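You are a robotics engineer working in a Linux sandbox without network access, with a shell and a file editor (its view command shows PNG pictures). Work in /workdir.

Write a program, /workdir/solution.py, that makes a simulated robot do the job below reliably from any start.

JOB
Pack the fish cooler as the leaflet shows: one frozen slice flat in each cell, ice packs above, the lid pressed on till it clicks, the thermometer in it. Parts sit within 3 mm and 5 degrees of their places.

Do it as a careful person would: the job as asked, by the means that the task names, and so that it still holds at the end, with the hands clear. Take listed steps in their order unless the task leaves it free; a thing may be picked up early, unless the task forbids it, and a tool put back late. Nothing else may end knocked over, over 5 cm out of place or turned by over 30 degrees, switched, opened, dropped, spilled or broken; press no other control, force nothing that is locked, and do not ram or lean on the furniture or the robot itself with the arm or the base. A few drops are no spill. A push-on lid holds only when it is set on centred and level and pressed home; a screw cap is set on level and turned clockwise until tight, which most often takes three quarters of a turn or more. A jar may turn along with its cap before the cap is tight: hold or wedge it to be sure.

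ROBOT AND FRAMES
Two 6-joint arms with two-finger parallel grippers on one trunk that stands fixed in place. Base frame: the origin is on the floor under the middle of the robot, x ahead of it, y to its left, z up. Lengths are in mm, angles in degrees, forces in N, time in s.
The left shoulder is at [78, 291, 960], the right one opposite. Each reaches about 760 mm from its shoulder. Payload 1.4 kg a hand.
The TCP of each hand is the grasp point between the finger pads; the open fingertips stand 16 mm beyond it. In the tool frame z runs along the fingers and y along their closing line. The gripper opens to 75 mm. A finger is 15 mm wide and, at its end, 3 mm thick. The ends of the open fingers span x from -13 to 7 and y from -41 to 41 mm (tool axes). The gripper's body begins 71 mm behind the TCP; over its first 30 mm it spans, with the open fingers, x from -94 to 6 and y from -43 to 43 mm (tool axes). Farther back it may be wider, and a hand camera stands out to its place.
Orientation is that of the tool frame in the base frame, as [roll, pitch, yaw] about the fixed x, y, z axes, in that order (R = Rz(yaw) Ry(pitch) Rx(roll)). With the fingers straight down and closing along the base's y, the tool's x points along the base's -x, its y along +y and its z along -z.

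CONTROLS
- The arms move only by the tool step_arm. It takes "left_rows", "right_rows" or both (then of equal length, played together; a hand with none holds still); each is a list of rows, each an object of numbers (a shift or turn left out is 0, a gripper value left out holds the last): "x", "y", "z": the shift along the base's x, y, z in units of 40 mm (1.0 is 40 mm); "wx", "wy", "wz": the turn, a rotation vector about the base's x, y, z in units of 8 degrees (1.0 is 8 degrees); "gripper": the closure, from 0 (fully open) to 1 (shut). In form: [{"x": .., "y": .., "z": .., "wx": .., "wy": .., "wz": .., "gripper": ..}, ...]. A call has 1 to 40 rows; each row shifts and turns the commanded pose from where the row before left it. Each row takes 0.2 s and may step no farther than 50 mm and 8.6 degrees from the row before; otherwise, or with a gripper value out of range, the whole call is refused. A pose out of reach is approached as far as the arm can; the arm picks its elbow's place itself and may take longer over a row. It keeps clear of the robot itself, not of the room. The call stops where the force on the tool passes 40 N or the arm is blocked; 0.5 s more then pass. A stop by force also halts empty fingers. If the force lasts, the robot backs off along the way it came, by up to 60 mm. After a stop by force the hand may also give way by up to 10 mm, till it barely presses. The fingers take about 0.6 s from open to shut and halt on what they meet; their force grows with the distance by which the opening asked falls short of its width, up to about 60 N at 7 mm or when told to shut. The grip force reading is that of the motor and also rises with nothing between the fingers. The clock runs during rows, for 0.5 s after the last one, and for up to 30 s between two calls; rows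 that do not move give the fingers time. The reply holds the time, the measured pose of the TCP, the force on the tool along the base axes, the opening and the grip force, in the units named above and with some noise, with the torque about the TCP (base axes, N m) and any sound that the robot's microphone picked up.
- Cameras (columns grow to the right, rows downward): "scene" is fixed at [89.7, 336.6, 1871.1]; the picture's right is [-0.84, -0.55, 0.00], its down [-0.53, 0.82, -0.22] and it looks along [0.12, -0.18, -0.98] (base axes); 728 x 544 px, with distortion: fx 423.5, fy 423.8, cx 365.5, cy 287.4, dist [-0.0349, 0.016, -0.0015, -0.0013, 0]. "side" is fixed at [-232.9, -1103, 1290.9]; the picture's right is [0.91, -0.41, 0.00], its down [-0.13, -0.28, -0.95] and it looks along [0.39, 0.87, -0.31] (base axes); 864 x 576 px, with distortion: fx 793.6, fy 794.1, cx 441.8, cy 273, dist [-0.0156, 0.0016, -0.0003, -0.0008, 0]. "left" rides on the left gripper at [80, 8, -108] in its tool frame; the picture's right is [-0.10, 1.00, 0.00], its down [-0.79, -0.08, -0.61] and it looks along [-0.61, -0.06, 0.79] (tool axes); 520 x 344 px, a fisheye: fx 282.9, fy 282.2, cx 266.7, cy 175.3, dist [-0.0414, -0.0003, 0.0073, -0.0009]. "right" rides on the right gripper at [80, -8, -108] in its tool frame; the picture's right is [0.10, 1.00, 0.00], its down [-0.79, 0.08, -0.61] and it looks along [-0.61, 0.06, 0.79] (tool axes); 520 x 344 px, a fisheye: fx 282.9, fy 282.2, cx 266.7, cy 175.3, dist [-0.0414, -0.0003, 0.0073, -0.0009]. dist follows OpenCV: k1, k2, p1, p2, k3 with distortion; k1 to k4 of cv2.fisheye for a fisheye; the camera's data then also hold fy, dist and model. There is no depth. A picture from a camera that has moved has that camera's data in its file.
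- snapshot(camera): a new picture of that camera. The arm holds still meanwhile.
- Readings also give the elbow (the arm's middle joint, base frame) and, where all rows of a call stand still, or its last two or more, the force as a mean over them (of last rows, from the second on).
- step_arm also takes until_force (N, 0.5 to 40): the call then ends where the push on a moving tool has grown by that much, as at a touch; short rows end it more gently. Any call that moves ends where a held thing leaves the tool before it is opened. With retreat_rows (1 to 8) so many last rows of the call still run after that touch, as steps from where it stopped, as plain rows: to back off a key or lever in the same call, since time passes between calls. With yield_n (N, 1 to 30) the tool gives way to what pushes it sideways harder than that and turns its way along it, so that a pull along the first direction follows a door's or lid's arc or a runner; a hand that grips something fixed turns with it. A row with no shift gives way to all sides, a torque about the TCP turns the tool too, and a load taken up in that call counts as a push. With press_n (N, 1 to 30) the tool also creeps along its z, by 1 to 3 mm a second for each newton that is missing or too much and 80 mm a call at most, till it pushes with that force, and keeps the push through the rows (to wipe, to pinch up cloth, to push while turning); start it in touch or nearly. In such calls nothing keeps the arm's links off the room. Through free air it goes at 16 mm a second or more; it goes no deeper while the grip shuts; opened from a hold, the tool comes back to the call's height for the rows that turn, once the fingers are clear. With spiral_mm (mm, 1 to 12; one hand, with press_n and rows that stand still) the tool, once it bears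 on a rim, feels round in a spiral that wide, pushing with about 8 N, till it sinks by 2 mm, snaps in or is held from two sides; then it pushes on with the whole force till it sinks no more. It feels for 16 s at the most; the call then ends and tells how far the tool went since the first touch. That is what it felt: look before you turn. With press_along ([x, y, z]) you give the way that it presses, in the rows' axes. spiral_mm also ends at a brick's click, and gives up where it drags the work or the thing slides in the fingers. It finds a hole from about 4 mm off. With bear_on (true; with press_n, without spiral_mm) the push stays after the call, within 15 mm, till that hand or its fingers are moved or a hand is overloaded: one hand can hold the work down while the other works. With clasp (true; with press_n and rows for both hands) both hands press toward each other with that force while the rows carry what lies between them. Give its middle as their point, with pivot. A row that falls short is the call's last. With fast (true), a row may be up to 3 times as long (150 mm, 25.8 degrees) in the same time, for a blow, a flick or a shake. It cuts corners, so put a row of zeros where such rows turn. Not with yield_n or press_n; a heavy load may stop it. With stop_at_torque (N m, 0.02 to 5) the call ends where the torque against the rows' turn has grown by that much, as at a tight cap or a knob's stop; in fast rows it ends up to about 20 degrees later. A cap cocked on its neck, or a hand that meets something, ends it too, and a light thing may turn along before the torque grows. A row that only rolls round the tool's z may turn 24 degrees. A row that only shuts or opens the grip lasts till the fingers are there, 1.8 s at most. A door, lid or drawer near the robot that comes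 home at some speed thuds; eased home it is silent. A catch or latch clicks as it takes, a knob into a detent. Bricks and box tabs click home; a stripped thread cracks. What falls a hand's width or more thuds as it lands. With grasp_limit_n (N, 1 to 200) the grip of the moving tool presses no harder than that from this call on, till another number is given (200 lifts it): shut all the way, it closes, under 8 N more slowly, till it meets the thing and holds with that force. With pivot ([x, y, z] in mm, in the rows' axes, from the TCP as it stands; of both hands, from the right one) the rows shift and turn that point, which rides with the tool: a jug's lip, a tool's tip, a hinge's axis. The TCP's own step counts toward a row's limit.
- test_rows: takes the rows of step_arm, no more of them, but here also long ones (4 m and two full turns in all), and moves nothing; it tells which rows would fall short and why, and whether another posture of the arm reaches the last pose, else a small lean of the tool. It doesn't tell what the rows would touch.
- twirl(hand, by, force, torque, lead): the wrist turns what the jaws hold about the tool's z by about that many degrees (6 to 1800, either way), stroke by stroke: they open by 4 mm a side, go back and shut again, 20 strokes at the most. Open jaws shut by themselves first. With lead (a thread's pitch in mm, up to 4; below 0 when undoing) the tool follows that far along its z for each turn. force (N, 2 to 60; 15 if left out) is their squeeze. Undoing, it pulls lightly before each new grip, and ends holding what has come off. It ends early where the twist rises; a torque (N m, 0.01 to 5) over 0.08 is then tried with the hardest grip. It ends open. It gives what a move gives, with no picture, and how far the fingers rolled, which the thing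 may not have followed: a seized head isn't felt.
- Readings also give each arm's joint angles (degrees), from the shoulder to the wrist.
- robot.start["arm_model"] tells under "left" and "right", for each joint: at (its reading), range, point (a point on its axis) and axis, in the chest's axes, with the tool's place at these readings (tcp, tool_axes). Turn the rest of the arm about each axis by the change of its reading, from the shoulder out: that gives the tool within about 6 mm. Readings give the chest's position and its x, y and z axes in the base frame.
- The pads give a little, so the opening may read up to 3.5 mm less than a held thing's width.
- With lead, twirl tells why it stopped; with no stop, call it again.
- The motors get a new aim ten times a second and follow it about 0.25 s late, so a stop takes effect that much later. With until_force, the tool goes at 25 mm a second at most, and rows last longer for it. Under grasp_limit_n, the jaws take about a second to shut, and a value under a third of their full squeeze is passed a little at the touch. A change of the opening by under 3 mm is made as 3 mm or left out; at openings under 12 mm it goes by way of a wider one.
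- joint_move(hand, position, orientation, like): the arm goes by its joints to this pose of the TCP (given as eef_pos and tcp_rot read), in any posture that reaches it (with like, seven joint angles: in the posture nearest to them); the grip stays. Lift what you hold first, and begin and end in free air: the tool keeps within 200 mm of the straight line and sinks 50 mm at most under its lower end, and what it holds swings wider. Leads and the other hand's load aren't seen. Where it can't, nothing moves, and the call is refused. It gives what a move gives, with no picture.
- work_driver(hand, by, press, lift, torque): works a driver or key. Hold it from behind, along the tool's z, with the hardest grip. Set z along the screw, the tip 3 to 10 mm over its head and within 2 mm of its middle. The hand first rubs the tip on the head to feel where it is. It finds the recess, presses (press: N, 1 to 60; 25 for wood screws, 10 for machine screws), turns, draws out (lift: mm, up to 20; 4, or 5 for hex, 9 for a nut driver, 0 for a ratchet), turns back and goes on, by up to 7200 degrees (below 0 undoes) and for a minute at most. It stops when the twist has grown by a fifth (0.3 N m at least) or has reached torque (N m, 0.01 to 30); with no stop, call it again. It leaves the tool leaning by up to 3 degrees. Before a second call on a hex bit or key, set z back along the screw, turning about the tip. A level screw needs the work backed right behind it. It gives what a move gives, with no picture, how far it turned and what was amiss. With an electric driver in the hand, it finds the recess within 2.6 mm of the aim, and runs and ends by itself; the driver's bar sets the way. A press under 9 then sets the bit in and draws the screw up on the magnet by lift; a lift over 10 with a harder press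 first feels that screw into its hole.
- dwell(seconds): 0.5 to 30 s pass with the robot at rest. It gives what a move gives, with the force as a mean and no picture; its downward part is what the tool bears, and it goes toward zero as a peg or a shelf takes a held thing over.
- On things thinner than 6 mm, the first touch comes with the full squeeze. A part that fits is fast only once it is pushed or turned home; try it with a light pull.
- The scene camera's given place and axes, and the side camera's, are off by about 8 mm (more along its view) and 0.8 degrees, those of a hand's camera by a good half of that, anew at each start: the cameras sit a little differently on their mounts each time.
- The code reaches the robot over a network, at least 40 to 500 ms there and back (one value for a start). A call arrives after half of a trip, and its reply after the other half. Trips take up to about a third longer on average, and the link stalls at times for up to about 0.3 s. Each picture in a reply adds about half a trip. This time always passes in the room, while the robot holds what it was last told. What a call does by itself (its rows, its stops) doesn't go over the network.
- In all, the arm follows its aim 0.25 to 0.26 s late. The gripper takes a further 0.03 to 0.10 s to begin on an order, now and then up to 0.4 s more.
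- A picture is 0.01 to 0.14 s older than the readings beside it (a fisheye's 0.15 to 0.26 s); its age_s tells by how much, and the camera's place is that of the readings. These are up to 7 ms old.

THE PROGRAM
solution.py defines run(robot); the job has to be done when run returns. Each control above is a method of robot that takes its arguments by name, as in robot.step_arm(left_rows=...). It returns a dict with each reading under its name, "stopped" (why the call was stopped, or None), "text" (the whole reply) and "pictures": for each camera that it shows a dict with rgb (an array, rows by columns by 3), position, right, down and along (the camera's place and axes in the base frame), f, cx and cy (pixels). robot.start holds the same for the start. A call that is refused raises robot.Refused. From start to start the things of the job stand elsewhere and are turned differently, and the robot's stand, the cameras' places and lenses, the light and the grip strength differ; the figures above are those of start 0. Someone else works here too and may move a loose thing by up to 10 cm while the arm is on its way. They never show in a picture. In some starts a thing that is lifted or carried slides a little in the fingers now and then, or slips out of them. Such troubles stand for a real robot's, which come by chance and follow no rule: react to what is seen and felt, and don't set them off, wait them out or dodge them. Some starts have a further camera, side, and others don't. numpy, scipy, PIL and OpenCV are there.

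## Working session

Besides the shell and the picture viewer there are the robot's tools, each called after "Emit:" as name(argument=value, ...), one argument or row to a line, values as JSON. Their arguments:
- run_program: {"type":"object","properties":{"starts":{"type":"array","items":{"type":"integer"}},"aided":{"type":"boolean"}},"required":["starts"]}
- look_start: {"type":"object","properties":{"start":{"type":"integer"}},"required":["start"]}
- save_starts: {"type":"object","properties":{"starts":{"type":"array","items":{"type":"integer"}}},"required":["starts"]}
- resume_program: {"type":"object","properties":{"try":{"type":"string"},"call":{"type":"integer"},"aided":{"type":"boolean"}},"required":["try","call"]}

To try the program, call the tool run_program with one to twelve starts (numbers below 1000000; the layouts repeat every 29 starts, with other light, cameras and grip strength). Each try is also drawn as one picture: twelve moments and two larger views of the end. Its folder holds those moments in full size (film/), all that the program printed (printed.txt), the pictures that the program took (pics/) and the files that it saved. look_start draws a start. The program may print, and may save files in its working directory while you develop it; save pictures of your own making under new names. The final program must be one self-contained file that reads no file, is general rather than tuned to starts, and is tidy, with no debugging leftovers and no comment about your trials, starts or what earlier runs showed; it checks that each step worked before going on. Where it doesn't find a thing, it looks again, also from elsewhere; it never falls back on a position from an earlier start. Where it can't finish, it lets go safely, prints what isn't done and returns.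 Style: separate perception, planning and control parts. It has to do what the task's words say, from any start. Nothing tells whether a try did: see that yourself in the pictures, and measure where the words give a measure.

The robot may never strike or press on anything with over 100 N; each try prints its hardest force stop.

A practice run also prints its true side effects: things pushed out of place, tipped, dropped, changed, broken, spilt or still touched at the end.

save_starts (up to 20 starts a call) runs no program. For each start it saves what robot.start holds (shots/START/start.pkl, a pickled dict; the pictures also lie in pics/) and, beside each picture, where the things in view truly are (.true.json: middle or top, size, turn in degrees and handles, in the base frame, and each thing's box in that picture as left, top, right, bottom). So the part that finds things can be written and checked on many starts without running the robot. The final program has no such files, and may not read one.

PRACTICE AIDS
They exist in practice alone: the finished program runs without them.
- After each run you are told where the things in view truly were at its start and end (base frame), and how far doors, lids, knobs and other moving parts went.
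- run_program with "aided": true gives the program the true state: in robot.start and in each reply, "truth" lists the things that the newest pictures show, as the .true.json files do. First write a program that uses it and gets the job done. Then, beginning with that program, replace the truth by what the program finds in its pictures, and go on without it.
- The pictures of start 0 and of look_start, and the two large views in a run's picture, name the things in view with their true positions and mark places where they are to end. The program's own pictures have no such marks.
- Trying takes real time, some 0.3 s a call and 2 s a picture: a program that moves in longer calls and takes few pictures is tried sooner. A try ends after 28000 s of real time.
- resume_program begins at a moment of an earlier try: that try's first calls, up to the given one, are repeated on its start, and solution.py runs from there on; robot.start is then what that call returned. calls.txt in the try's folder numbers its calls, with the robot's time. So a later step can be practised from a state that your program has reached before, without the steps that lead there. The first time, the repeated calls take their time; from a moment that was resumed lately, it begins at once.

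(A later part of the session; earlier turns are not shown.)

Emit:
run_program(
  starts=[320,306,314,311,316,324,308,318],
  aided=true,
)

```text
start 320: the program ran to its end; ended at 653 s after 481 calls; force stops 0; side effects: divider cross is still touched; picture: runs/050_start320/film.png
truly, at the start (base frame, mm): blue cooler base middle [406.0, 290.0, 771.0], turned 172.0 degrees; long divider middle [332.0, 580.0, 756.0], turned -90.0 degrees; cross divider middle [292.0, 625.0, 765.0], turned -90.0 degrees; cross divider middle [252.0, 625.0, 765.0], turned -90.0 degrees; frozen fish slice middle [258.0, 89.0, 753.0], turned -86.0 degrees; frozen fish slice middle [262.0, 13.0, 753.0], turned -4.0 degrees; frozen fish slice middle [246.0, -95.0, 753.0], turned -91.0 degrees; frozen fish slice middle [341.0, 84.0, 753.0], turned -103.0 degrees; frozen fish slice middle [335.0, -8.0, 753.0], turned -89.0 degrees; frozen fish slice middle [330.0, -99.0, 753.0], turned 82.0 degrees; ice pack middle [471.0, 76.0, 754.0], turned -94.0 degrees; ice pack middle [465.0, -16.0, 754.0], turned -94.0 degrees; ice pack middle [459.0, -108.0, 754.0], turned -94.0 degrees; round thermometer middle [272.0, 490.0, 761.0], turned -90.0 degrees; white cooler lid middle [460.0, 580.0, 762.0], turned -90.0 degrees; right fish tray middle [378.0, -10.0, 745.0], turned -94.0 degrees
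truly, at the end (base frame, mm): blue cooler base middle [405.0, 294.0, 771.0], turned 173.0 degrees; long divider middle [405.0, 294.0, 764.0], turned 173.0 degrees; cross divider middle [367.0, 299.0, 773.0], turned -97.0 degrees; cross divider middle [444.0, 289.0, 773.0], turned -97.0 degrees; frozen fish slice middle [258.0, 89.0, 753.0], turned -86.0 degrees; frozen fish slice middle [483.0, 321.0, 761.0], turned -7.0 degrees; frozen fish slice middle [246.0, -95.0, 753.0], turned -91.0 degrees; frozen fish slice middle [341.0, 84.0, 753.0], turned -103.0 degrees; frozen fish slice middle [335.0, -8.0, 753.0], turned -89.0 degrees; frozen fish slice middle [330.0, -99.0, 753.0], turned 82.0 degrees; ice pack middle [479.0, 284.0, 786.0], turned -8.0 degrees; ice pack middle [465.0, -16.0, 754.0], turned -94.0 degrees; ice pack middle [459.0, -108.0, 754.0], turned -94.0 degrees; round thermometer middle [272.0, 490.0, 761.0], turned -90.0 degrees; white cooler lid middle [460.0, 580.0, 762.0], turned -90.0 degrees; fish cooler leaflet middle [670.0, 280.0, 873.0], turned -90.0 degrees
Setback: the fingers do not come down beside the slice.
Setback: the fingers do not come down beside the slice.
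Setback: the fingers do not come down beside the slice.
Setback: the fingers do not come down beside the slice.
Setback: the fingers do not come down beside the slice.
Setback: the fingers do not come down beside the slice.
ABORTED after too many setbacks

start 306: the program ran to its end; ended at 858 s after 618 calls; force stops 0; side effects: none; picture: runs/050_start306/film.png
truly, at the start (base frame, mm): blue cooler base middle [455.0, 325.0, 771.0], turned -173.0 degrees; long divider middle [363.0, 599.0, 756.0], turned -92.0 degrees; cross divider middle [324.0, 645.0, 765.0], turned -92.0 degrees; cross divider middle [284.0, 646.0, 765.0], turned -92.0 degrees; frozen fish slice middle [294.0, 73.0, 753.0], turned -80.0 degrees; frozen fish slice middle [297.0, -19.0, 753.0], turned -94.0 degrees; frozen fish slice middle [301.0, -111.0, 753.0], turned -85.0 degrees; frozen fish slice middle [377.0, 77.0, 753.0], turned -97.0 degrees; frozen fish slice middle [380.0, -15.0, 753.0], turned -83.0 degrees; frozen fish slice middle [379.0, -128.0, 753.0], turned 91.0 degrees; ice pack middle [507.0, 82.0, 754.0], turned -88.0 degrees; ice pack middle [511.0, -10.0, 754.0], turned -88.0 degrees; ice pack middle [514.0, -102.0, 754.0], turned -88.0 degrees; round thermometer middle [300.0, 510.0, 761.0], turned -92.0 degrees; white cooler lid middle [491.0, 595.0, 762.0], turned -92.0 degrees; right fish tray middle [424.0, -13.0, 745.0], turned -88.0 degrees
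truly, at the end (base frame, mm): blue cooler base middle [446.0, 327.0, 771.0], turned -174.0 degrees; long divider middle [446.0, 328.0, 764.0], turned -174.0 degrees; cross divider middle [407.0, 324.0, 773.0], turned -84.0 degrees; cross divider middle [484.0, 332.0, 773.0], turned -84.0 degrees; frozen fish slice middle [294.0, 73.0, 753.0], turned -80.0 degrees; frozen fish slice middle [297.0, -19.0, 753.0], turned -94.0 degrees; frozen fish slice middle [301.0, -111.0, 753.0], turned -85.0 degrees; frozen fish slice middle [375.0, 280.0, 761.0], turned -174.0 degrees; frozen fish slice middle [380.0, -15.0, 753.0], turned -83.0 degrees; frozen fish slice middle [379.0, -128.0, 753.0], turned 91.0 degrees; ice pack middle [370.0, 318.0, 786.0], turned -173.0 degrees; ice pack middle [445.0, 328.0, 786.0], turned -173.0 degrees; ice pack middle [514.0, -102.0, 754.0], turned -88.0 degrees; round thermometer middle [300.0, 510.0, 761.0], turned -92.0 degrees; white cooler lid middle [491.0, 595.0, 762.0], turned -92.0 degrees; left fish tray middle [423.0, 597.0, 752.0], turned -92.0 degrees
Setback: the fingers do not come down beside the slice.
Setback: the fingers do not come down beside the slice.
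Setback: the fingers do not come down beside the slice.
Setback: the fingers do not come down beside the slice.
[True, True, True, True]

start 314: the program ran to its end; ended at 835 s after 625 calls; force stops 0; side effects: none; picture: runs/050_start314/film.png
truly, at the start (base frame, mm): blue cooler base middle [523.0, 186.0, 771.0], turned -5.0 degrees; long divider middle [417.0, 470.0, 756.0], turned -90.0 degrees; cross divider middle [376.0, 515.0, 765.0], turned -90.0 degrees; cross divider middle [336.0, 514.0, 765.0], turned -90.0 degrees; frozen fish slice middle [352.0, -1.0, 753.0], turned -82.0 degrees; frozen fish slice middle [352.0, -93.0, 753.0], turned -96.0 degrees; frozen fish slice middle [357.0, -170.0, 753.0], turned -176.0 degrees; frozen fish slice middle [434.0, 0.0, 753.0], turned -99.0 degrees; frozen fish slice middle [435.0, -92.0, 753.0], turned -85.0 degrees; frozen fish slice middle [436.0, -184.0, 753.0], turned 86.0 degrees; ice pack middle [565.0, 1.0, 754.0], turned -90.0 degrees; ice pack middle [565.0, -91.0, 754.0], turned -90.0 degrees; ice pack middle [566.0, -183.0, 754.0], turned -90.0 degrees; round thermometer middle [357.0, 380.0, 761.0], turned -90.0 degrees; white cooler lid middle [545.0, 470.0, 762.0], turned -90.0 degrees; left fish tray middle [477.0, 470.0, 752.0], turned -90.0 degrees
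truly, at the end (base frame, mm): blue cooler base middle [442.0, 186.0, 771.0], turned -6.0 degrees; long divider middle [442.0, 186.0, 764.0], turned 173.0 degrees; cross divider middle [403.0, 191.0, 773.0], turned -96.0 degrees; cross divider middle [480.0, 181.0, 773.0], turned -96.0 degrees; frozen fish slice middle [447.0, 223.0, 761.0], turned -7.0 degrees; frozen fish slice middle [352.0, -93.0, 753.0], turned -96.0 degrees; frozen fish slice middle [357.0, -170.0, 753.0], turned -176.0 degrees; frozen fish slice middle [434.0, 0.0, 753.0], turned -99.0 degrees; frozen fish slice middle [435.0, -92.0, 753.0], turned -85.0 degrees; frozen fish slice middle [436.0, -184.0, 753.0], turned 86.0 degrees; ice pack middle [441.0, 185.0, 786.0], turned 174.0 degrees; ice pack middle [565.0, -91.0, 754.0], turned -90.0 degrees; ice pack middle [367.0, 194.0, 786.0], turned -7.0 degrees; round thermometer middle [357.0, 380.0, 761.0], turned -90.0 degrees; white cooler lid middle [545.0, 470.0, 762.0], turned -90.0 degrees; left fish tray middle [477.0, 470.0, 752.0], turned -90.0 degrees
Setback: the long divider does not go down into its place.
Setback: the cross divider does not go down into its place.
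[True, True, True, True]

start 311: the program ran to its end; ended at 827 s after 688 calls; force stops 0; side effects: none; picture: runs/050_start311/film.png
truly, at the start (base frame, mm): blue cooler base middle [569.0, 308.0, 771.0], turned -94.0 degrees; long divider middle [471.0, 606.0, 756.0], turned -88.0 degrees; cross divider middle [429.0, 649.0, 765.0], turned -88.0 degrees; cross divider middle [389.0, 648.0, 765.0], turned -88.0 degrees; frozen fish slice middle [402.0, 79.0, 753.0], turned -84.0 degrees; frozen fish slice middle [398.0, -13.0, 753.0], turned -98.0 degrees; frozen fish slice middle [395.0, -105.0, 753.0], turned -89.0 degrees; frozen fish slice middle [484.0, 76.0, 753.0], turned -101.0 degrees; frozen fish slice middle [481.0, -16.0, 753.0], turned -87.0 degrees; frozen fish slice middle [479.0, -107.0, 753.0], turned 84.0 degrees; ice pack middle [615.0, 72.0, 754.0], turned -92.0 degrees; ice pack middle [611.0, -20.0, 754.0], turned -92.0 degrees; ice pack middle [608.0, -112.0, 754.0], turned -92.0 degrees; round thermometer middle [415.0, 514.0, 761.0], turned -88.0 degrees; white cooler lid middle [599.0, 612.0, 762.0], turned -88.0 degrees
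truly, at the end (base frame, mm): blue cooler base middle [537.0, 309.0, 771.0], turned -94.0 degrees; long divider middle [536.0, 310.0, 764.0], turned -94.0 degrees; cross divider middle [540.0, 348.0, 773.0], turned 176.0 degrees; cross divider middle [533.0, 272.0, 773.0], turned 176.0 degrees; frozen fish slice middle [402.0, 79.0, 753.0], turned -84.0 degrees; frozen fish slice middle [494.0, 239.0, 761.0], turned -94.0 degrees; frozen fish slice middle [395.0, -105.0, 753.0], turned -89.0 degrees; frozen fish slice middle [484.0, 76.0, 753.0], turned -101.0 degrees; frozen fish slice middle [481.0, -16.0, 753.0], turned -87.0 degrees; frozen fish slice middle [479.0, -107.0, 753.0], turned 84.0 degrees; ice pack middle [532.0, 233.0, 786.0], turned -94.0 degrees; ice pack middle [537.0, 309.0, 786.0], turned -94.0 degrees; ice pack middle [608.0, -112.0, 754.0], turned -92.0 degrees; round thermometer middle [415.0, 514.0, 761.0], turned -88.0 degrees; white cooler lid middle [599.0, 612.0, 762.0], turned -88.0 degrees; left fish tray middle [531.0, 609.0, 752.0], turned -88.0 degrees
Setback: the fingers do not come down beside the slice.
Setback: the fingers do not come down beside the slice.
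Setback: the fingers do not come down beside the slice.
Setback: the fingers do not come down beside the slice.
Setback: the fingers do not come down beside the slice.
[True, True, True, True]

start 316: the program ran to its end; ended at 677 s after 516 calls; force stops 0; side effects: divider cross is still touched; picture: runs/050_start316/film.png
truly, at the start (base frame, mm): blue cooler base middle [576.0, 71.0, 771.0], turned -88.0 degrees; long divider middle [471.0, 376.0, 756.0], turned -86.0 degrees; cross divider middle [428.0, 418.0, 765.0], turned -86.0 degrees; cross divider middle [388.0, 416.0, 765.0], turned -86.0 degrees; frozen fish slice middle [406.0, -130.0, 753.0], turned -84.0 degrees; frozen fish slice middle [403.0, -222.0, 753.0], turned -98.0 degrees; frozen fish slice middle [399.0, -314.0, 753.0], turned -89.0 degrees; frozen fish slice middle [489.0, -133.0, 753.0], turned -101.0 degrees; frozen fish slice middle [486.0, -225.0, 753.0], turned -87.0 degrees; frozen fish slice middle [483.0, -316.0, 753.0], turned 84.0 degrees; ice pack middle [619.0, -137.0, 754.0], turned -92.0 degrees; ice pack middle [616.0, -229.0, 754.0], turned -92.0 degrees; ice pack middle [613.0, -321.0, 754.0], turned -92.0 degrees; round thermometer middle [417.0, 282.0, 761.0], turned -86.0 degrees; white cooler lid middle [599.0, 384.0, 762.0], turned -86.0 degrees; right fish tray middle [529.0, -226.0, 745.0], turned -92.0 degrees
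truly, at the end (base frame, mm): blue cooler base middle [477.0, 71.0, 771.0], turned -88.0 degrees; long divider middle [478.0, 71.0, 764.0], turned -88.0 degrees; cross divider middle [476.0, 110.0, 773.0], turned -178.0 degrees; cross divider middle [480.0, 33.0, 773.0], turned -178.0 degrees; frozen fish slice middle [406.0, -130.0, 753.0], turned -84.0 degrees; frozen fish slice middle [403.0, -222.0, 753.0], turned -98.0 degrees; frozen fish slice middle [443.0, -5.0, 761.0], turned -88.0 degrees; frozen fish slice middle [489.0, -133.0, 753.0], turned -101.0 degrees; frozen fish slice middle [486.0, -225.0, 753.0], turned -87.0 degrees; frozen fish slice middle [483.0, -316.0, 753.0], turned 84.0 degrees; ice pack middle [619.0, -137.0, 754.0], turned -92.0 degrees; ice pack middle [479.0, -2.0, 786.0], turned -88.0 degrees; ice pack middle [613.0, -321.0, 754.0], turned -92.0 degrees; round thermometer middle [417.0, 282.0, 761.0], turned -86.0 degrees; white cooler lid middle [599.0, 384.0, 762.0], turned -86.0 degrees; right fish tray middle [529.0, -226.0, 745.0], turned -92.0 degrees
Setback: the fingers do not come down beside the slice.
Setback: the fingers do not come down beside the ice pack.
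Setback: the fingers do not come down beside the ice pack.
Setback: the fingers do not come down beside the ice pack.
Setback: the fingers do not come down beside the ice pack.
Setback: the fingers do not come down beside the ice pack.
ABORTED after too many setbacks

start 324: the program ran to its end; ended at 781 s after 556 calls; force stops 0; side effects: none; picture: runs/050_start324/film.png
truly, at the start (base frame, mm): blue cooler base middle [595.0, 130.0, 771.0], turned -92.0 degrees; long divider middle [475.0, 431.0, 756.0], turned -88.0 degrees; cross divider middle [434.0, 475.0, 765.0], turned -88.0 degrees; cross divider middle [394.0, 474.0, 765.0], turned -88.0 degrees; frozen fish slice middle [403.0, -93.0, 753.0], turned -82.0 degrees; frozen fish slice middle [404.0, -185.0, 753.0], turned -96.0 degrees; frozen fish slice middle [390.0, -293.0, 753.0], turned 150.0 degrees; frozen fish slice middle [486.0, -92.0, 753.0], turned -99.0 degrees; frozen fish slice middle [487.0, -184.0, 753.0], turned -85.0 degrees; frozen fish slice middle [489.0, -276.0, 753.0], turned 86.0 degrees; ice pack middle [617.0, -91.0, 754.0], turned -90.0 degrees; ice pack middle [618.0, -183.0, 754.0], turned -90.0 degrees; ice pack middle [618.0, -275.0, 754.0], turned -90.0 degrees; round thermometer middle [418.0, 339.0, 761.0], turned -88.0 degrees; white cooler lid middle [603.0, 435.0, 762.0], turned -88.0 degrees
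truly, at the end (base frame, mm): blue cooler base middle [519.0, 131.0, 771.0], turned -92.0 degrees; long divider middle [519.0, 131.0, 764.0], turned -92.0 degrees; cross divider middle [520.0, 169.0, 773.0], turned 178.0 degrees; cross divider middle [518.0, 92.0, 773.0], turned 178.0 degrees; frozen fish slice middle [476.0, 57.0, 761.0], turned -92.0 degrees; frozen fish slice middle [404.0, -185.0, 753.0], turned -96.0 degrees; frozen fish slice middle [390.0, -293.0, 753.0], turned 150.0 degrees; frozen fish slice middle [486.0, -92.0, 753.0], turned -99.0 degrees; frozen fish slice middle [487.0, -184.0, 753.0], turned -85.0 degrees; frozen fish slice middle [489.0, -276.0, 753.0], turned 86.0 degrees; ice pack middle [514.0, 55.0, 786.0], turned -92.0 degrees; ice pack middle [618.0, -183.0, 754.0], turned -90.0 degrees; ice pack middle [618.0, -275.0, 754.0], turned -90.0 degrees; round thermometer middle [418.0, 339.0, 761.0], turned -88.0 degrees; white cooler lid middle [603.0, 435.0, 762.0], turned -88.0 degrees; right fish tray middle [530.0, -184.0, 745.0], turned -90.0 degrees
Setback: the fingers do not come down beside the ice pack.
Setback: the fingers do not come down beside the ice pack.
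Setback: the fingers do not come down beside the ice pack.
Setback: the fingers do not come down beside the ice pack.
Setback: the fingers do not come down beside the ice pack.
Setback: there is no ice pack within reach.
ABORTED after too many setbacks

start 308: the program ran to its end; ended at 690 s after 518 calls; force stops 0; side effects: none; picture: runs/050_start308/film.png
truly, at the start (base frame, mm): blue cooler base middle [565.0, 230.0, 771.0], turned -90.0 degrees; long divider middle [471.0, 530.0, 756.0], turned -87.0 degrees; cross divider middle [429.0, 572.0, 765.0], turned -87.0 degrees; cross divider middle [389.0, 570.0, 765.0], turned -87.0 degrees; frozen fish slice middle [404.0, 16.0, 753.0], turned -82.0 degrees; frozen fish slice middle [404.0, -76.0, 753.0], turned -96.0 degrees; frozen fish slice middle [404.0, -168.0, 753.0], turned -87.0 degrees; frozen fish slice middle [487.0, 16.0, 753.0], turned -99.0 degrees; frozen fish slice middle [487.0, -76.0, 753.0], turned -85.0 degrees; frozen fish slice middle [488.0, -167.0, 753.0], turned 86.0 degrees; ice pack middle [617.0, 16.0, 754.0], turned -90.0 degrees; ice pack middle [617.0, -76.0, 754.0], turned -90.0 degrees; ice pack middle [617.0, -168.0, 754.0], turned -90.0 degrees; round thermometer middle [416.0, 436.0, 761.0], turned -87.0 degrees; white cooler lid middle [599.0, 537.0, 762.0], turned -87.0 degrees; left fish tray middle [531.0, 533.0, 752.0], turned -87.0 degrees
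truly, at the end (base frame, mm): blue cooler base middle [544.0, 226.0, 771.0], turned -89.0 degrees; long divider middle [544.0, 226.0, 764.0], turned -89.0 degrees; cross divider middle [544.0, 263.0, 773.0], turned -179.0 degrees; cross divider middle [544.0, 186.0, 773.0], turned -179.0 degrees; frozen fish slice middle [508.0, 149.0, 761.0], turned -89.0 degrees; frozen fish slice middle [404.0, -76.0, 753.0], turned -96.0 degrees; frozen fish slice middle [404.0, -168.0, 753.0], turned -87.0 degrees; frozen fish slice middle [487.0, 16.0, 753.0], turned -99.0 degrees; frozen fish slice middle [487.0, -76.0, 753.0], turned -85.0 degrees; frozen fish slice middle [488.0, -167.0, 753.0], turned 86.0 degrees; ice pack middle [616.0, 12.0, 754.0], turned -90.0 degrees; ice pack middle [617.0, -76.0, 754.0], turned -90.0 degrees; ice pack middle [617.0, -168.0, 754.0], turned -90.0 degrees; round thermometer middle [415.0, 436.0, 761.0], turned -87.0 degrees; white cooler lid middle [598.0, 537.0, 762.0], turned -87.0 degrees; right fish tray middle [530.0, -76.0, 745.0], turned -90.0 degrees
Setback: the fingers do not come down beside the slice.
Setback: the fingers do not come down beside the slice.
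Setback: the fingers do not come down beside the slice.
Setback: the fingers do not come down beside the slice.
Setback: the fingers do not come down beside the slice.
Setback: the ice pack does not lie as expected.
ABORTED after too many setbacks

start 318: the program ran to its end; ended at 707 s after 547 calls; force stops 0; side effects: none; picture: runs/050_start318/film.png
truly, at the start (base frame, mm): blue cooler base middle [372.0, 135.0, 771.0], turned -86.0 degrees; long divider middle [273.0, 463.0, 756.0], turned -90.0 degrees; cross divider middle [233.0, 508.0, 765.0], turned -90.0 degrees; cross divider middle [193.0, 508.0, 765.0], turned -90.0 degrees; frozen fish slice middle [194.0, -109.0, 753.0], turned -79.0 degrees; frozen fish slice middle [198.0, -201.0, 753.0], turned -93.0 degrees; frozen fish slice middle [211.0, -276.0, 753.0], turned -167.0 degrees; frozen fish slice middle [277.0, -105.0, 753.0], turned -96.0 degrees; frozen fish slice middle [281.0, -197.0, 753.0], turned -82.0 degrees; frozen fish slice middle [286.0, -289.0, 753.0], turned 89.0 degrees; ice pack middle [407.0, -99.0, 754.0], turned -87.0 degrees; ice pack middle [411.0, -191.0, 754.0], turned -87.0 degrees; ice pack middle [416.0, -283.0, 754.0], turned -87.0 degrees; round thermometer middle [213.0, 373.0, 761.0], turned -90.0 degrees; white cooler lid middle [401.0, 463.0, 762.0], turned -90.0 degrees; left fish tray middle [333.0, 463.0, 752.0], turned -90.0 degrees
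truly, at the end (base frame, mm): blue cooler base middle [373.0, 134.0, 771.0], turned -86.0 degrees; long divider middle [373.0, 134.0, 764.0], turned 94.0 degrees; cross divider middle [371.0, 173.0, 773.0], turned -176.0 degrees; cross divider middle [376.0, 96.0, 773.0], turned -176.0 degrees; frozen fish slice middle [194.0, -109.0, 753.0], turned -79.0 degrees; frozen fish slice middle [198.0, -201.0, 753.0], turned -93.0 degrees; frozen fish slice middle [211.0, -276.0, 753.0], turned -167.0 degrees; frozen fish slice middle [417.0, 61.0, 761.0], turned -86.0 degrees; frozen fish slice middle [281.0, -197.0, 753.0], turned -82.0 degrees; frozen fish slice middle [286.0, -289.0, 753.0], turned 89.0 degrees; ice pack middle [379.0, 57.0, 786.0], turned -86.0 degrees; ice pack middle [411.0, -191.0, 754.0], turned -87.0 degrees; ice pack middle [375.0, 133.0, 786.0], turned -86.0 degrees; round thermometer middle [213.0, 373.0, 761.0], turned -90.0 degrees; white cooler lid middle [401.0, 463.0, 762.0], turned -90.0 degrees; left fish tray middle [333.0, 463.0, 752.0], turned -90.0 degrees
[True, True, True, True]
```

```bash
cd /workdir; for s in 320 306 311 316 324 308; do d=runs/050_start$s; echo "== $s"; awk '/FORCED/{f=1} f' $d/log.txt | grep -B4 "SETBACK the fingers\|grip 0\|^.*MOVE" | grep "MOVE\|lower\|SETB\|grip 0" | cut -c1-135 | head -19; done
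```

```text
== 320
[279/403s] MOVE slice left tilt 10 cost 0.3 (489.9 323.3 752.3 y-98.6 l0.6) -> (-76.7 -37.6 12.0 y90.0 l0.0) seat 0
[295/419s]    lower 10 [-2.1 -0.7 -3.4 -0.   0.3 -0.2] lag 15.3 [-1.9, -0.2, 6.4]
[295/419s] SETBACK the fingers do not come down beside the slice
[296/422s] MOVE slice left tilt 10 cost 0.3 (490.7 321.7 752.4 y-98.8 l0.6) -> (-76.7 -37.6 12.0 y90.0 l0.0) seat 0
[311/442s]    lower 10 [-1.6 -0.3 -3.1  0.   0.4 -0.1] lag 15.3 [-1.3, 0.1, 6.9]
[311/442s] SETBACK the fingers do not come down beside the slice
[312/445s] MOVE slice left tilt 15 cost 0.4 (491.7 323.5 752.4 y-99.1 l0.6) -> (-76.7 -37.6 12.0 y90.0 l0.0) seat 0
[328/460s]    lower 9 [-1.6 -0.  -4.6 -0.1  0.5 -0. ] lag 15.0 [0.4, 0.8, 7.3]
[328/460s] SETBACK the fingers do not come down beside the slice
[329/463s] MOVE slice left tilt 15 cost 0.6 (491.3 324.1 752.4 y-98.9 l0.6) -> (-76.7 37.6 12.0 y90.0 l0.0) seat 1
[343/482s]    lower 9 [-2.5 -0.3 -4.8 -0.   0.4  0. ] lag 15.1 [-1.1, 0.8, 5.2]
[343/482s] SETBACK the fingers do not come down beside the slice
[344/484s] MOVE slice left tilt 4 cost 1.0 (490.1 323.0 752.4 y-98.5 l0.6) -> (-76.7 -37.6 12.0 y90.0 l0.0) seat 0
[362/502s]    lower 10 [-2.1 -0.7 -3.  -0.2  0.4 -0.1] lag 14.8 [-2.4, -1.5, 4.7]
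[362/502s] SETBACK the fingers do not come down beside the slice
[363/505s] MOVE slice left tilt 20 cost 1.0 (490.3 324.1 752.3 y-98.6 l0.6) -> (-76.7 -37.6 12.0 y90.0 l0.0) seat 0
[378/525s]    lower 9 [-1.8 -0.2 -5.4 -0.1  0.4  0. ] lag 17.2 [-1.6, -0.1, 7.8]
[378/525s] SETBACK the fingers do not come down beside the slice
[379/528s] MOVE slice left tilt 0 cost 1.5 (491.0 324.4 752.4 y-99.1 l0.6) -> (-76.7 -37.6 12.0 y90.0 l0.0) seat 0
== 306
[300/445s] MOVE slice left tilt 10 cost 0.3 (352.4 261.7 751.4 y96.4 l0.4) -> (-76.7 -37.6 12.0 y90.0 l0.0) seat 0
[318/471s]    lower 9 [-1.6  0.2 -4.2 -0.1  0.5  0. ] lag 12.1 [-2.6, 0.4, 7.9]
[318/471s] SETBACK the fingers do not come down beside the slice
[319/474s] MOVE slice left tilt 10 cost 0.3 (352.3 264.0 751.4 y96.3 l0.4) -> (-76.7 -37.6 12.0 y90.0 l0.0) seat 0
[333/493s]    lower 9 [-2.1  0.1 -4.2 -0.   0.4 -0.2] lag 11.8 [-1.5, -0.3, 8.9]
[333/493s] SETBACK the fingers do not come down beside the slice
[334/496s] MOVE slice left tilt 15 cost 0.4 (351.8 261.8 751.4 y96.3 l0.4) -> (-76.7 -37.6 12.0 y90.0 l0.0) seat 0
[350/513s]    lower 9 [-2.1 -0.4 -4.8  0.   0.4 -0.1] lag 14.8 [-1.1, -0.9, 10.5]
[350/513s] SETBACK the fingers do not come down beside the slice
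[351/516s] MOVE slice left tilt 15 cost 0.5 (351.9 261.4 751.4 y96.3 l0.4) -> (-76.7 37.6 12.0 y90.0 l0.0) seat 1
[365/536s]    lower 9 [-1.6  0.1 -5.  -0.   0.3 -0. ] lag 14.4 [-3.2, 0.6, 9.7]
[365/536s] SETBACK the fingers do not come down beside the slice
[366/539s] MOVE slice left tilt 4 cost 1.0 (351.5 263.6 751.4 y96.0 l0.4) -> (-76.7 -37.6 12.0 y90.0 l0.0) seat 0
[383/557s]    lower 10 [-0.8  1.2 -2.8  0.4  0.1  0.2] lag 15.0 [-2.5, 0.6, 9.5]
[388/563s]    grip 0 -> 49.0 16.7
[416/596s] MOVE ice pack left tilt 15 cost 1.1 (479.9 66.3 744.0 y2.0 l0.0) -> (-76.7 0.0 36.0 y-90.0 l0.0) seat 0
[427/611s]    lower 4 [-0.4  0.  -0.5  0.   0.   0.1] lag 3.8 [-1.5, 0.2, 1.2]
[429/614s]    grip 0 -> 55.7 26.8
[460/655s] MOVE ice pack left tilt 15 cost 0.1 (343.1 296.8 776.1 y97.0 l0.3) -> (-76.7 0.0 36.0 y90.0 l0.0) seat 0
== 311
[309/422s] MOVE slice left tilt 10 cost 0.3 (499.1 225.2 752.6 y176.1 l0.2) -> (-76.7 37.6 12.0 y90.0 l0.0) seat 1
[325/438s]    lower 11 [-0.4  0.1 -3.   0.   0.1  0.1] lag 15.7 [-2.6, -0.5, 5.7]
[325/438s] SETBACK the fingers do not come down beside the slice
[326/441s] MOVE slice left tilt 15 cost 0.4 (500.3 226.2 752.6 y176.5 l0.1) -> (-76.7 37.6 12.0 y90.0 l0.0) seat 1
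[342/456s]    lower 11 [-0.1  0.1 -3.4 -0.1  0.1  0. ] lag 18.8 [-3.8, 1.6, 6.5]
[342/456s] SETBACK the fingers do not come down beside the slice
[343/458s] MOVE slice left tilt 20 cost 1.0 (500.1 225.3 752.6 y176.0 l0.1) -> (-76.7 -37.6 12.0 y90.0 l0.0) seat 0
[358/472s]    lower 9 [-0.6  0.2 -4.5  0.1  0.2  0. ] lag 15.8 [-0.8, 0.1, 7.6]
[358/472s] SETBACK the fingers do not come down beside the slice
[359/475s] MOVE slice left tilt 24 cost 1.5 (500.1 225.6 752.5 y175.8 l0.1) -> (-76.7 -37.6 12.0 y90.0 l0.0) seat 0
[373/488s]    lower 8 [-0.9 -0.8 -6.  -0.1  0.3  0. ] lag 12.9 [-0.8, -0.4, 5.9]
[373/488s] SETBACK the fingers do not come down beside the slice
[374/491s] MOVE slice left tilt 28 cost 2.0 (499.5 225.0 752.5 y176.6 l0.1) -> (-76.7 -37.6 12.0 y90.0 l0.0) seat 0
[390/506s]    lower 8 [-0.4 -0.7 -6.5  0.   0.2 -0.1] lag 13.3 [-5.7, 0.8, 6.7]
[390/506s] SETBACK the fingers do not come down beside the slice
[391/508s] MOVE slice left tilt 10 cost 2.3 (499.5 225.6 752.5 y175.4 l0.1) -> (-76.7 37.6 12.0 y90.0 l0.0) seat 1
[407/524s]    lower 11 [-0.5 -0.1 -2.7  0.   0.1 -0.2] lag 14.5 [-1.1, -0.7, 5.7]
[412/529s]    grip 0 -> 49.0 16.8
[444/563s] MOVE ice pack left tilt 38 cost 2.8 (621.8 57.7 744.0 y178.0 l0.0) -> (-76.7 0.0 36.0 y90.0 l0.0) seat 0
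== 316
[312/429s] MOVE slice left tilt 15 cost 0.4 (433.9 -4.9 752.2 y-178.7 l0.3) -> (-76.7 37.6 12.0 y90.0 l0.0) seat 1
[331/454s]    lower 9 [ 0.4 -0.9 -3.5 -0.3 -0.2  0.2] lag 14.2 [-2.4, 1.3, 5.4]
[331/454s] SETBACK the fingers do not come down beside the slice
[332/457s] MOVE slice right tilt 15 cost 0.4 (435.3 -6.3 752.2 y-178.7 l0.3) -> (-76.7 37.6 12.0 y90.0 l0.0) seat 1
[351/482s]    lower 12 [-0.7  0.1 -1.9  0.   0.1  0. ] lag 16.2 [-3.3, -2.9, 7.1]
[356/488s]    grip 0 -> 48.8 18.2
[380/514s] MOVE ice pack right tilt 30 cost 1.8 (606.5 -231.3 744.0 y177.5 l0.0) -> (-76.7 0.0 36.0 y90.0 l0.0) seat 0
[392/526s]    lower 3 [-0.  -0.1  0.1  0.   0.   0. ] lag 4.3 [-1.3, -0.5, -0.5]
[394/529s]    grip 0 -> 55.6 31.2
[430/567s] MOVE ice pack left tilt 22 cost 0.8 (470.1 -1.8 776.0 y-178.3 l0.3) -> (-76.7 0.0 36.0 y90.0 l0.0) seat 0
[445/588s]    lower 4 [-0.8  0.3 -8.8  0.2  0.3 -0.1] lag 12.9 [1.2, -1.7, 5.6]
[445/588s] SETBACK the fingers do not come down beside the ice pack
[445/588s] MOVE ice pack right tilt 22 cost 0.8 (471.8 -0.8 775.8 y-178.2 l0.1) -> (-76.7 0.0 36.0 y90.0 l0.0) seat 0
[462/611s]    lower 6 [-0.5 -1.4 -9.7 -0.3  0.3 -0.2] lag 17.9 [0.3, 0.4, 5.9]
[462/611s] SETBACK the fingers do not come down beside the ice pack
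[462/611s] MOVE ice pack right tilt 15 cost 0.5 (470.3 -3.6 775.6 y-178.5 l0.2) -> (-76.7 0.0 36.0 y90.0 l0.0) seat 0
[480/629s]    lower 5 [-0.5 -1.  -8.8 -0.3  0.1 -0. ] lag 16.1 [1.1, 0.5, 5.7]
[480/629s] SETBACK the fingers do not come down beside the ice pack
[480/629s] MOVE ice pack left tilt 15 cost 1.4 (471.8 -3.6 775.6 y-178.5 l0.2) -> (0.0 0.0 36.0 y90.0 l0.0) seat 1
== 324
[335/509s] MOVE slice left tilt 20 cost 1.0 (533.2 100.3 751.3 y178.0 l0.0) -> (-76.7 37.6 12.0 y90.0 l0.0) seat 1
[356/533s]    lower 12 [-2.4  0.8 -1.3  0.2  0.5 -0. ] lag 14.7 [2.3, -1.2, 3.8]
[361/539s]    grip 0 -> 49.0 16.4
[394/580s] MOVE ice pack right tilt 38 cost 2.8 (595.7 -121.3 744.0 y0.6 l0.0) -> (-76.7 0.0 36.0 y-90.0 l0.0) seat 0
[408/603s]    lower 4 [0.7 1.  2.7 0.1 0.  0.2] lag 0.8 [-1.5, 0.5, -0.4]
[412/608s]    grip 0 -> 55.7 29.4
[447/650s] MOVE ice pack left tilt 15 cost 0.4 (490.0 25.6 776.5 y178.4 l0.0) -> (0.0 0.0 36.0 y90.0 l0.0) seat 1
[461/672s]    lower 5 [-0.1  0.4 -8.7  0.2  0.5 -0. ] lag 15.9 [4.5, -2.5, 6.1]
[461/672s] SETBACK the fingers do not come down beside the ice pack
[461/672s] MOVE ice pack left tilt 22 cost 0.8 (491.1 28.1 776.4 y178.3 l0.0) -> (-76.7 0.0 36.0 y90.0 l0.0) seat 0
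[471/683s]    lower 5 [-0.6  0.5 -8.3  0.1  0.2 -0.1] lag 14.4 [0.5, -0.9, 6.3]
[471/683s] SETBACK the fingers do not come down beside the ice pack
[471/683s] MOVE ice pack left tilt 30 cost 1.8 (491.3 28.2 776.3 y178.3 l0.1) -> (-76.7 0.0 36.0 y90.0 l0.0) seat 0
[484/697s]    lower 5 [-0.3  0.1 -8.5 -0.2  0.5  0. ] lag 15.9 [-3.4, 1.3, 5.9]
[484/697s] SETBACK the fingers do not come down beside the ice pack
[484/697s] MOVE ice pack left tilt 15 cost 2.3 (491.3 28.1 776.1 y178.4 l0.1) -> (0.0 0.0 36.0 y90.0 l0.0) seat 1
[494/708s]    lower 4 [-0.6 -0.  -8.9  0.2  0.1  0.2] lag 9.1 [1.5, -1.9, 4.4]
[494/708s] SETBACK the fingers do not come down beside the ice pack
[494/708s] MOVE ice pack left tilt 22 cost 2.8 (491.9 27.8 776.1 y178.3 l0.1) -> (-76.7 0.0 36.0 y90.0 l0.0) seat 0
== 308
[308/448s] MOVE slice left tilt 10 cost 0.3 (515.4 146.6 752.4 y-179.3 l0.2) -> (-76.7 37.6 12.0 y90.0 l0.0) seat 1
[325/467s]    lower 9 [-0.7 -1.1 -3.3 -0.4  0.2  0. ] lag 13.6 [-6.2, 2.4, 5.4]
[325/467s] SETBACK the fingers do not come down beside the slice
[326/470s] MOVE slice left tilt 15 cost 0.4 (515.0 144.3 752.4 y-179.7 l0.2) -> (-76.7 37.6 12.0 y90.0 l0.0) seat 1
[344/488s]    lower 9 [-1.7 -0.5 -3.6  0.   0.6  0.2] lag 16.8 [0.3, 0.6, 5.5]
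[344/488s] SETBACK the fingers do not come down beside the slice
[345/491s] MOVE slice left tilt 20 cost 1.0 (515.2 144.0 752.4 y-179.6 l0.2) -> (-76.7 37.6 12.0 y90.0 l0.0) seat 1
[361/507s]    lower 9 [-0.9 -0.4 -4.3 -0.1  0.2  0.2] lag 18.8 [-1.3, 0.4, 7.1]
[361/507s] SETBACK the fingers do not come down beside the slice
[362/510s] MOVE slice left tilt 24 cost 1.5 (515.1 143.1 752.4 y-179.8 l0.2) -> (-76.7 -37.6 12.0 y90.0 l0.0) seat 0
[378/526s]    lower 9 [-1.2 -0.5 -5.3 -0.   0.2  0.1] lag 18.1 [-1.2, 1.7, 7.5]
[378/526s] SETBACK the fingers do not come down beside the slice
[379/528s] MOVE slice left tilt 28 cost 2.0 (514.8 142.7 752.4 y-178.3 l0.2) -> (-76.7 -37.6 12.0 y90.0 l0.0) seat 0
[395/544s]    lower 9 [-2.3  0.  -6.5 -0.1  0.7 -0.1] lag 18.8 [-2.0, 1.7, 7.7]
[395/544s] SETBACK the fingers do not come down beside the slice
[396/547s] MOVE slice left tilt 10 cost 2.3 (514.5 142.5 752.4 y-179.8 l0.2) -> (-76.7 37.6 12.0 y90.0 l0.0) seat 1
[417/569s]    lower 10 [ 0.3 -0.6 -2.9 -0.2  0.1  0.1] lag 16.5 [-3.0, 2.0, 4.4]
[422/575s]    grip 0 -> 48.9 16.2
[448/607s] MOVE ice pack left tilt 38 cost 10.8 (627.3 8.7 744.0 y0.4 l0.0) -> (623.5 7.1 744.0 y0.0 l0.0) seat None
```

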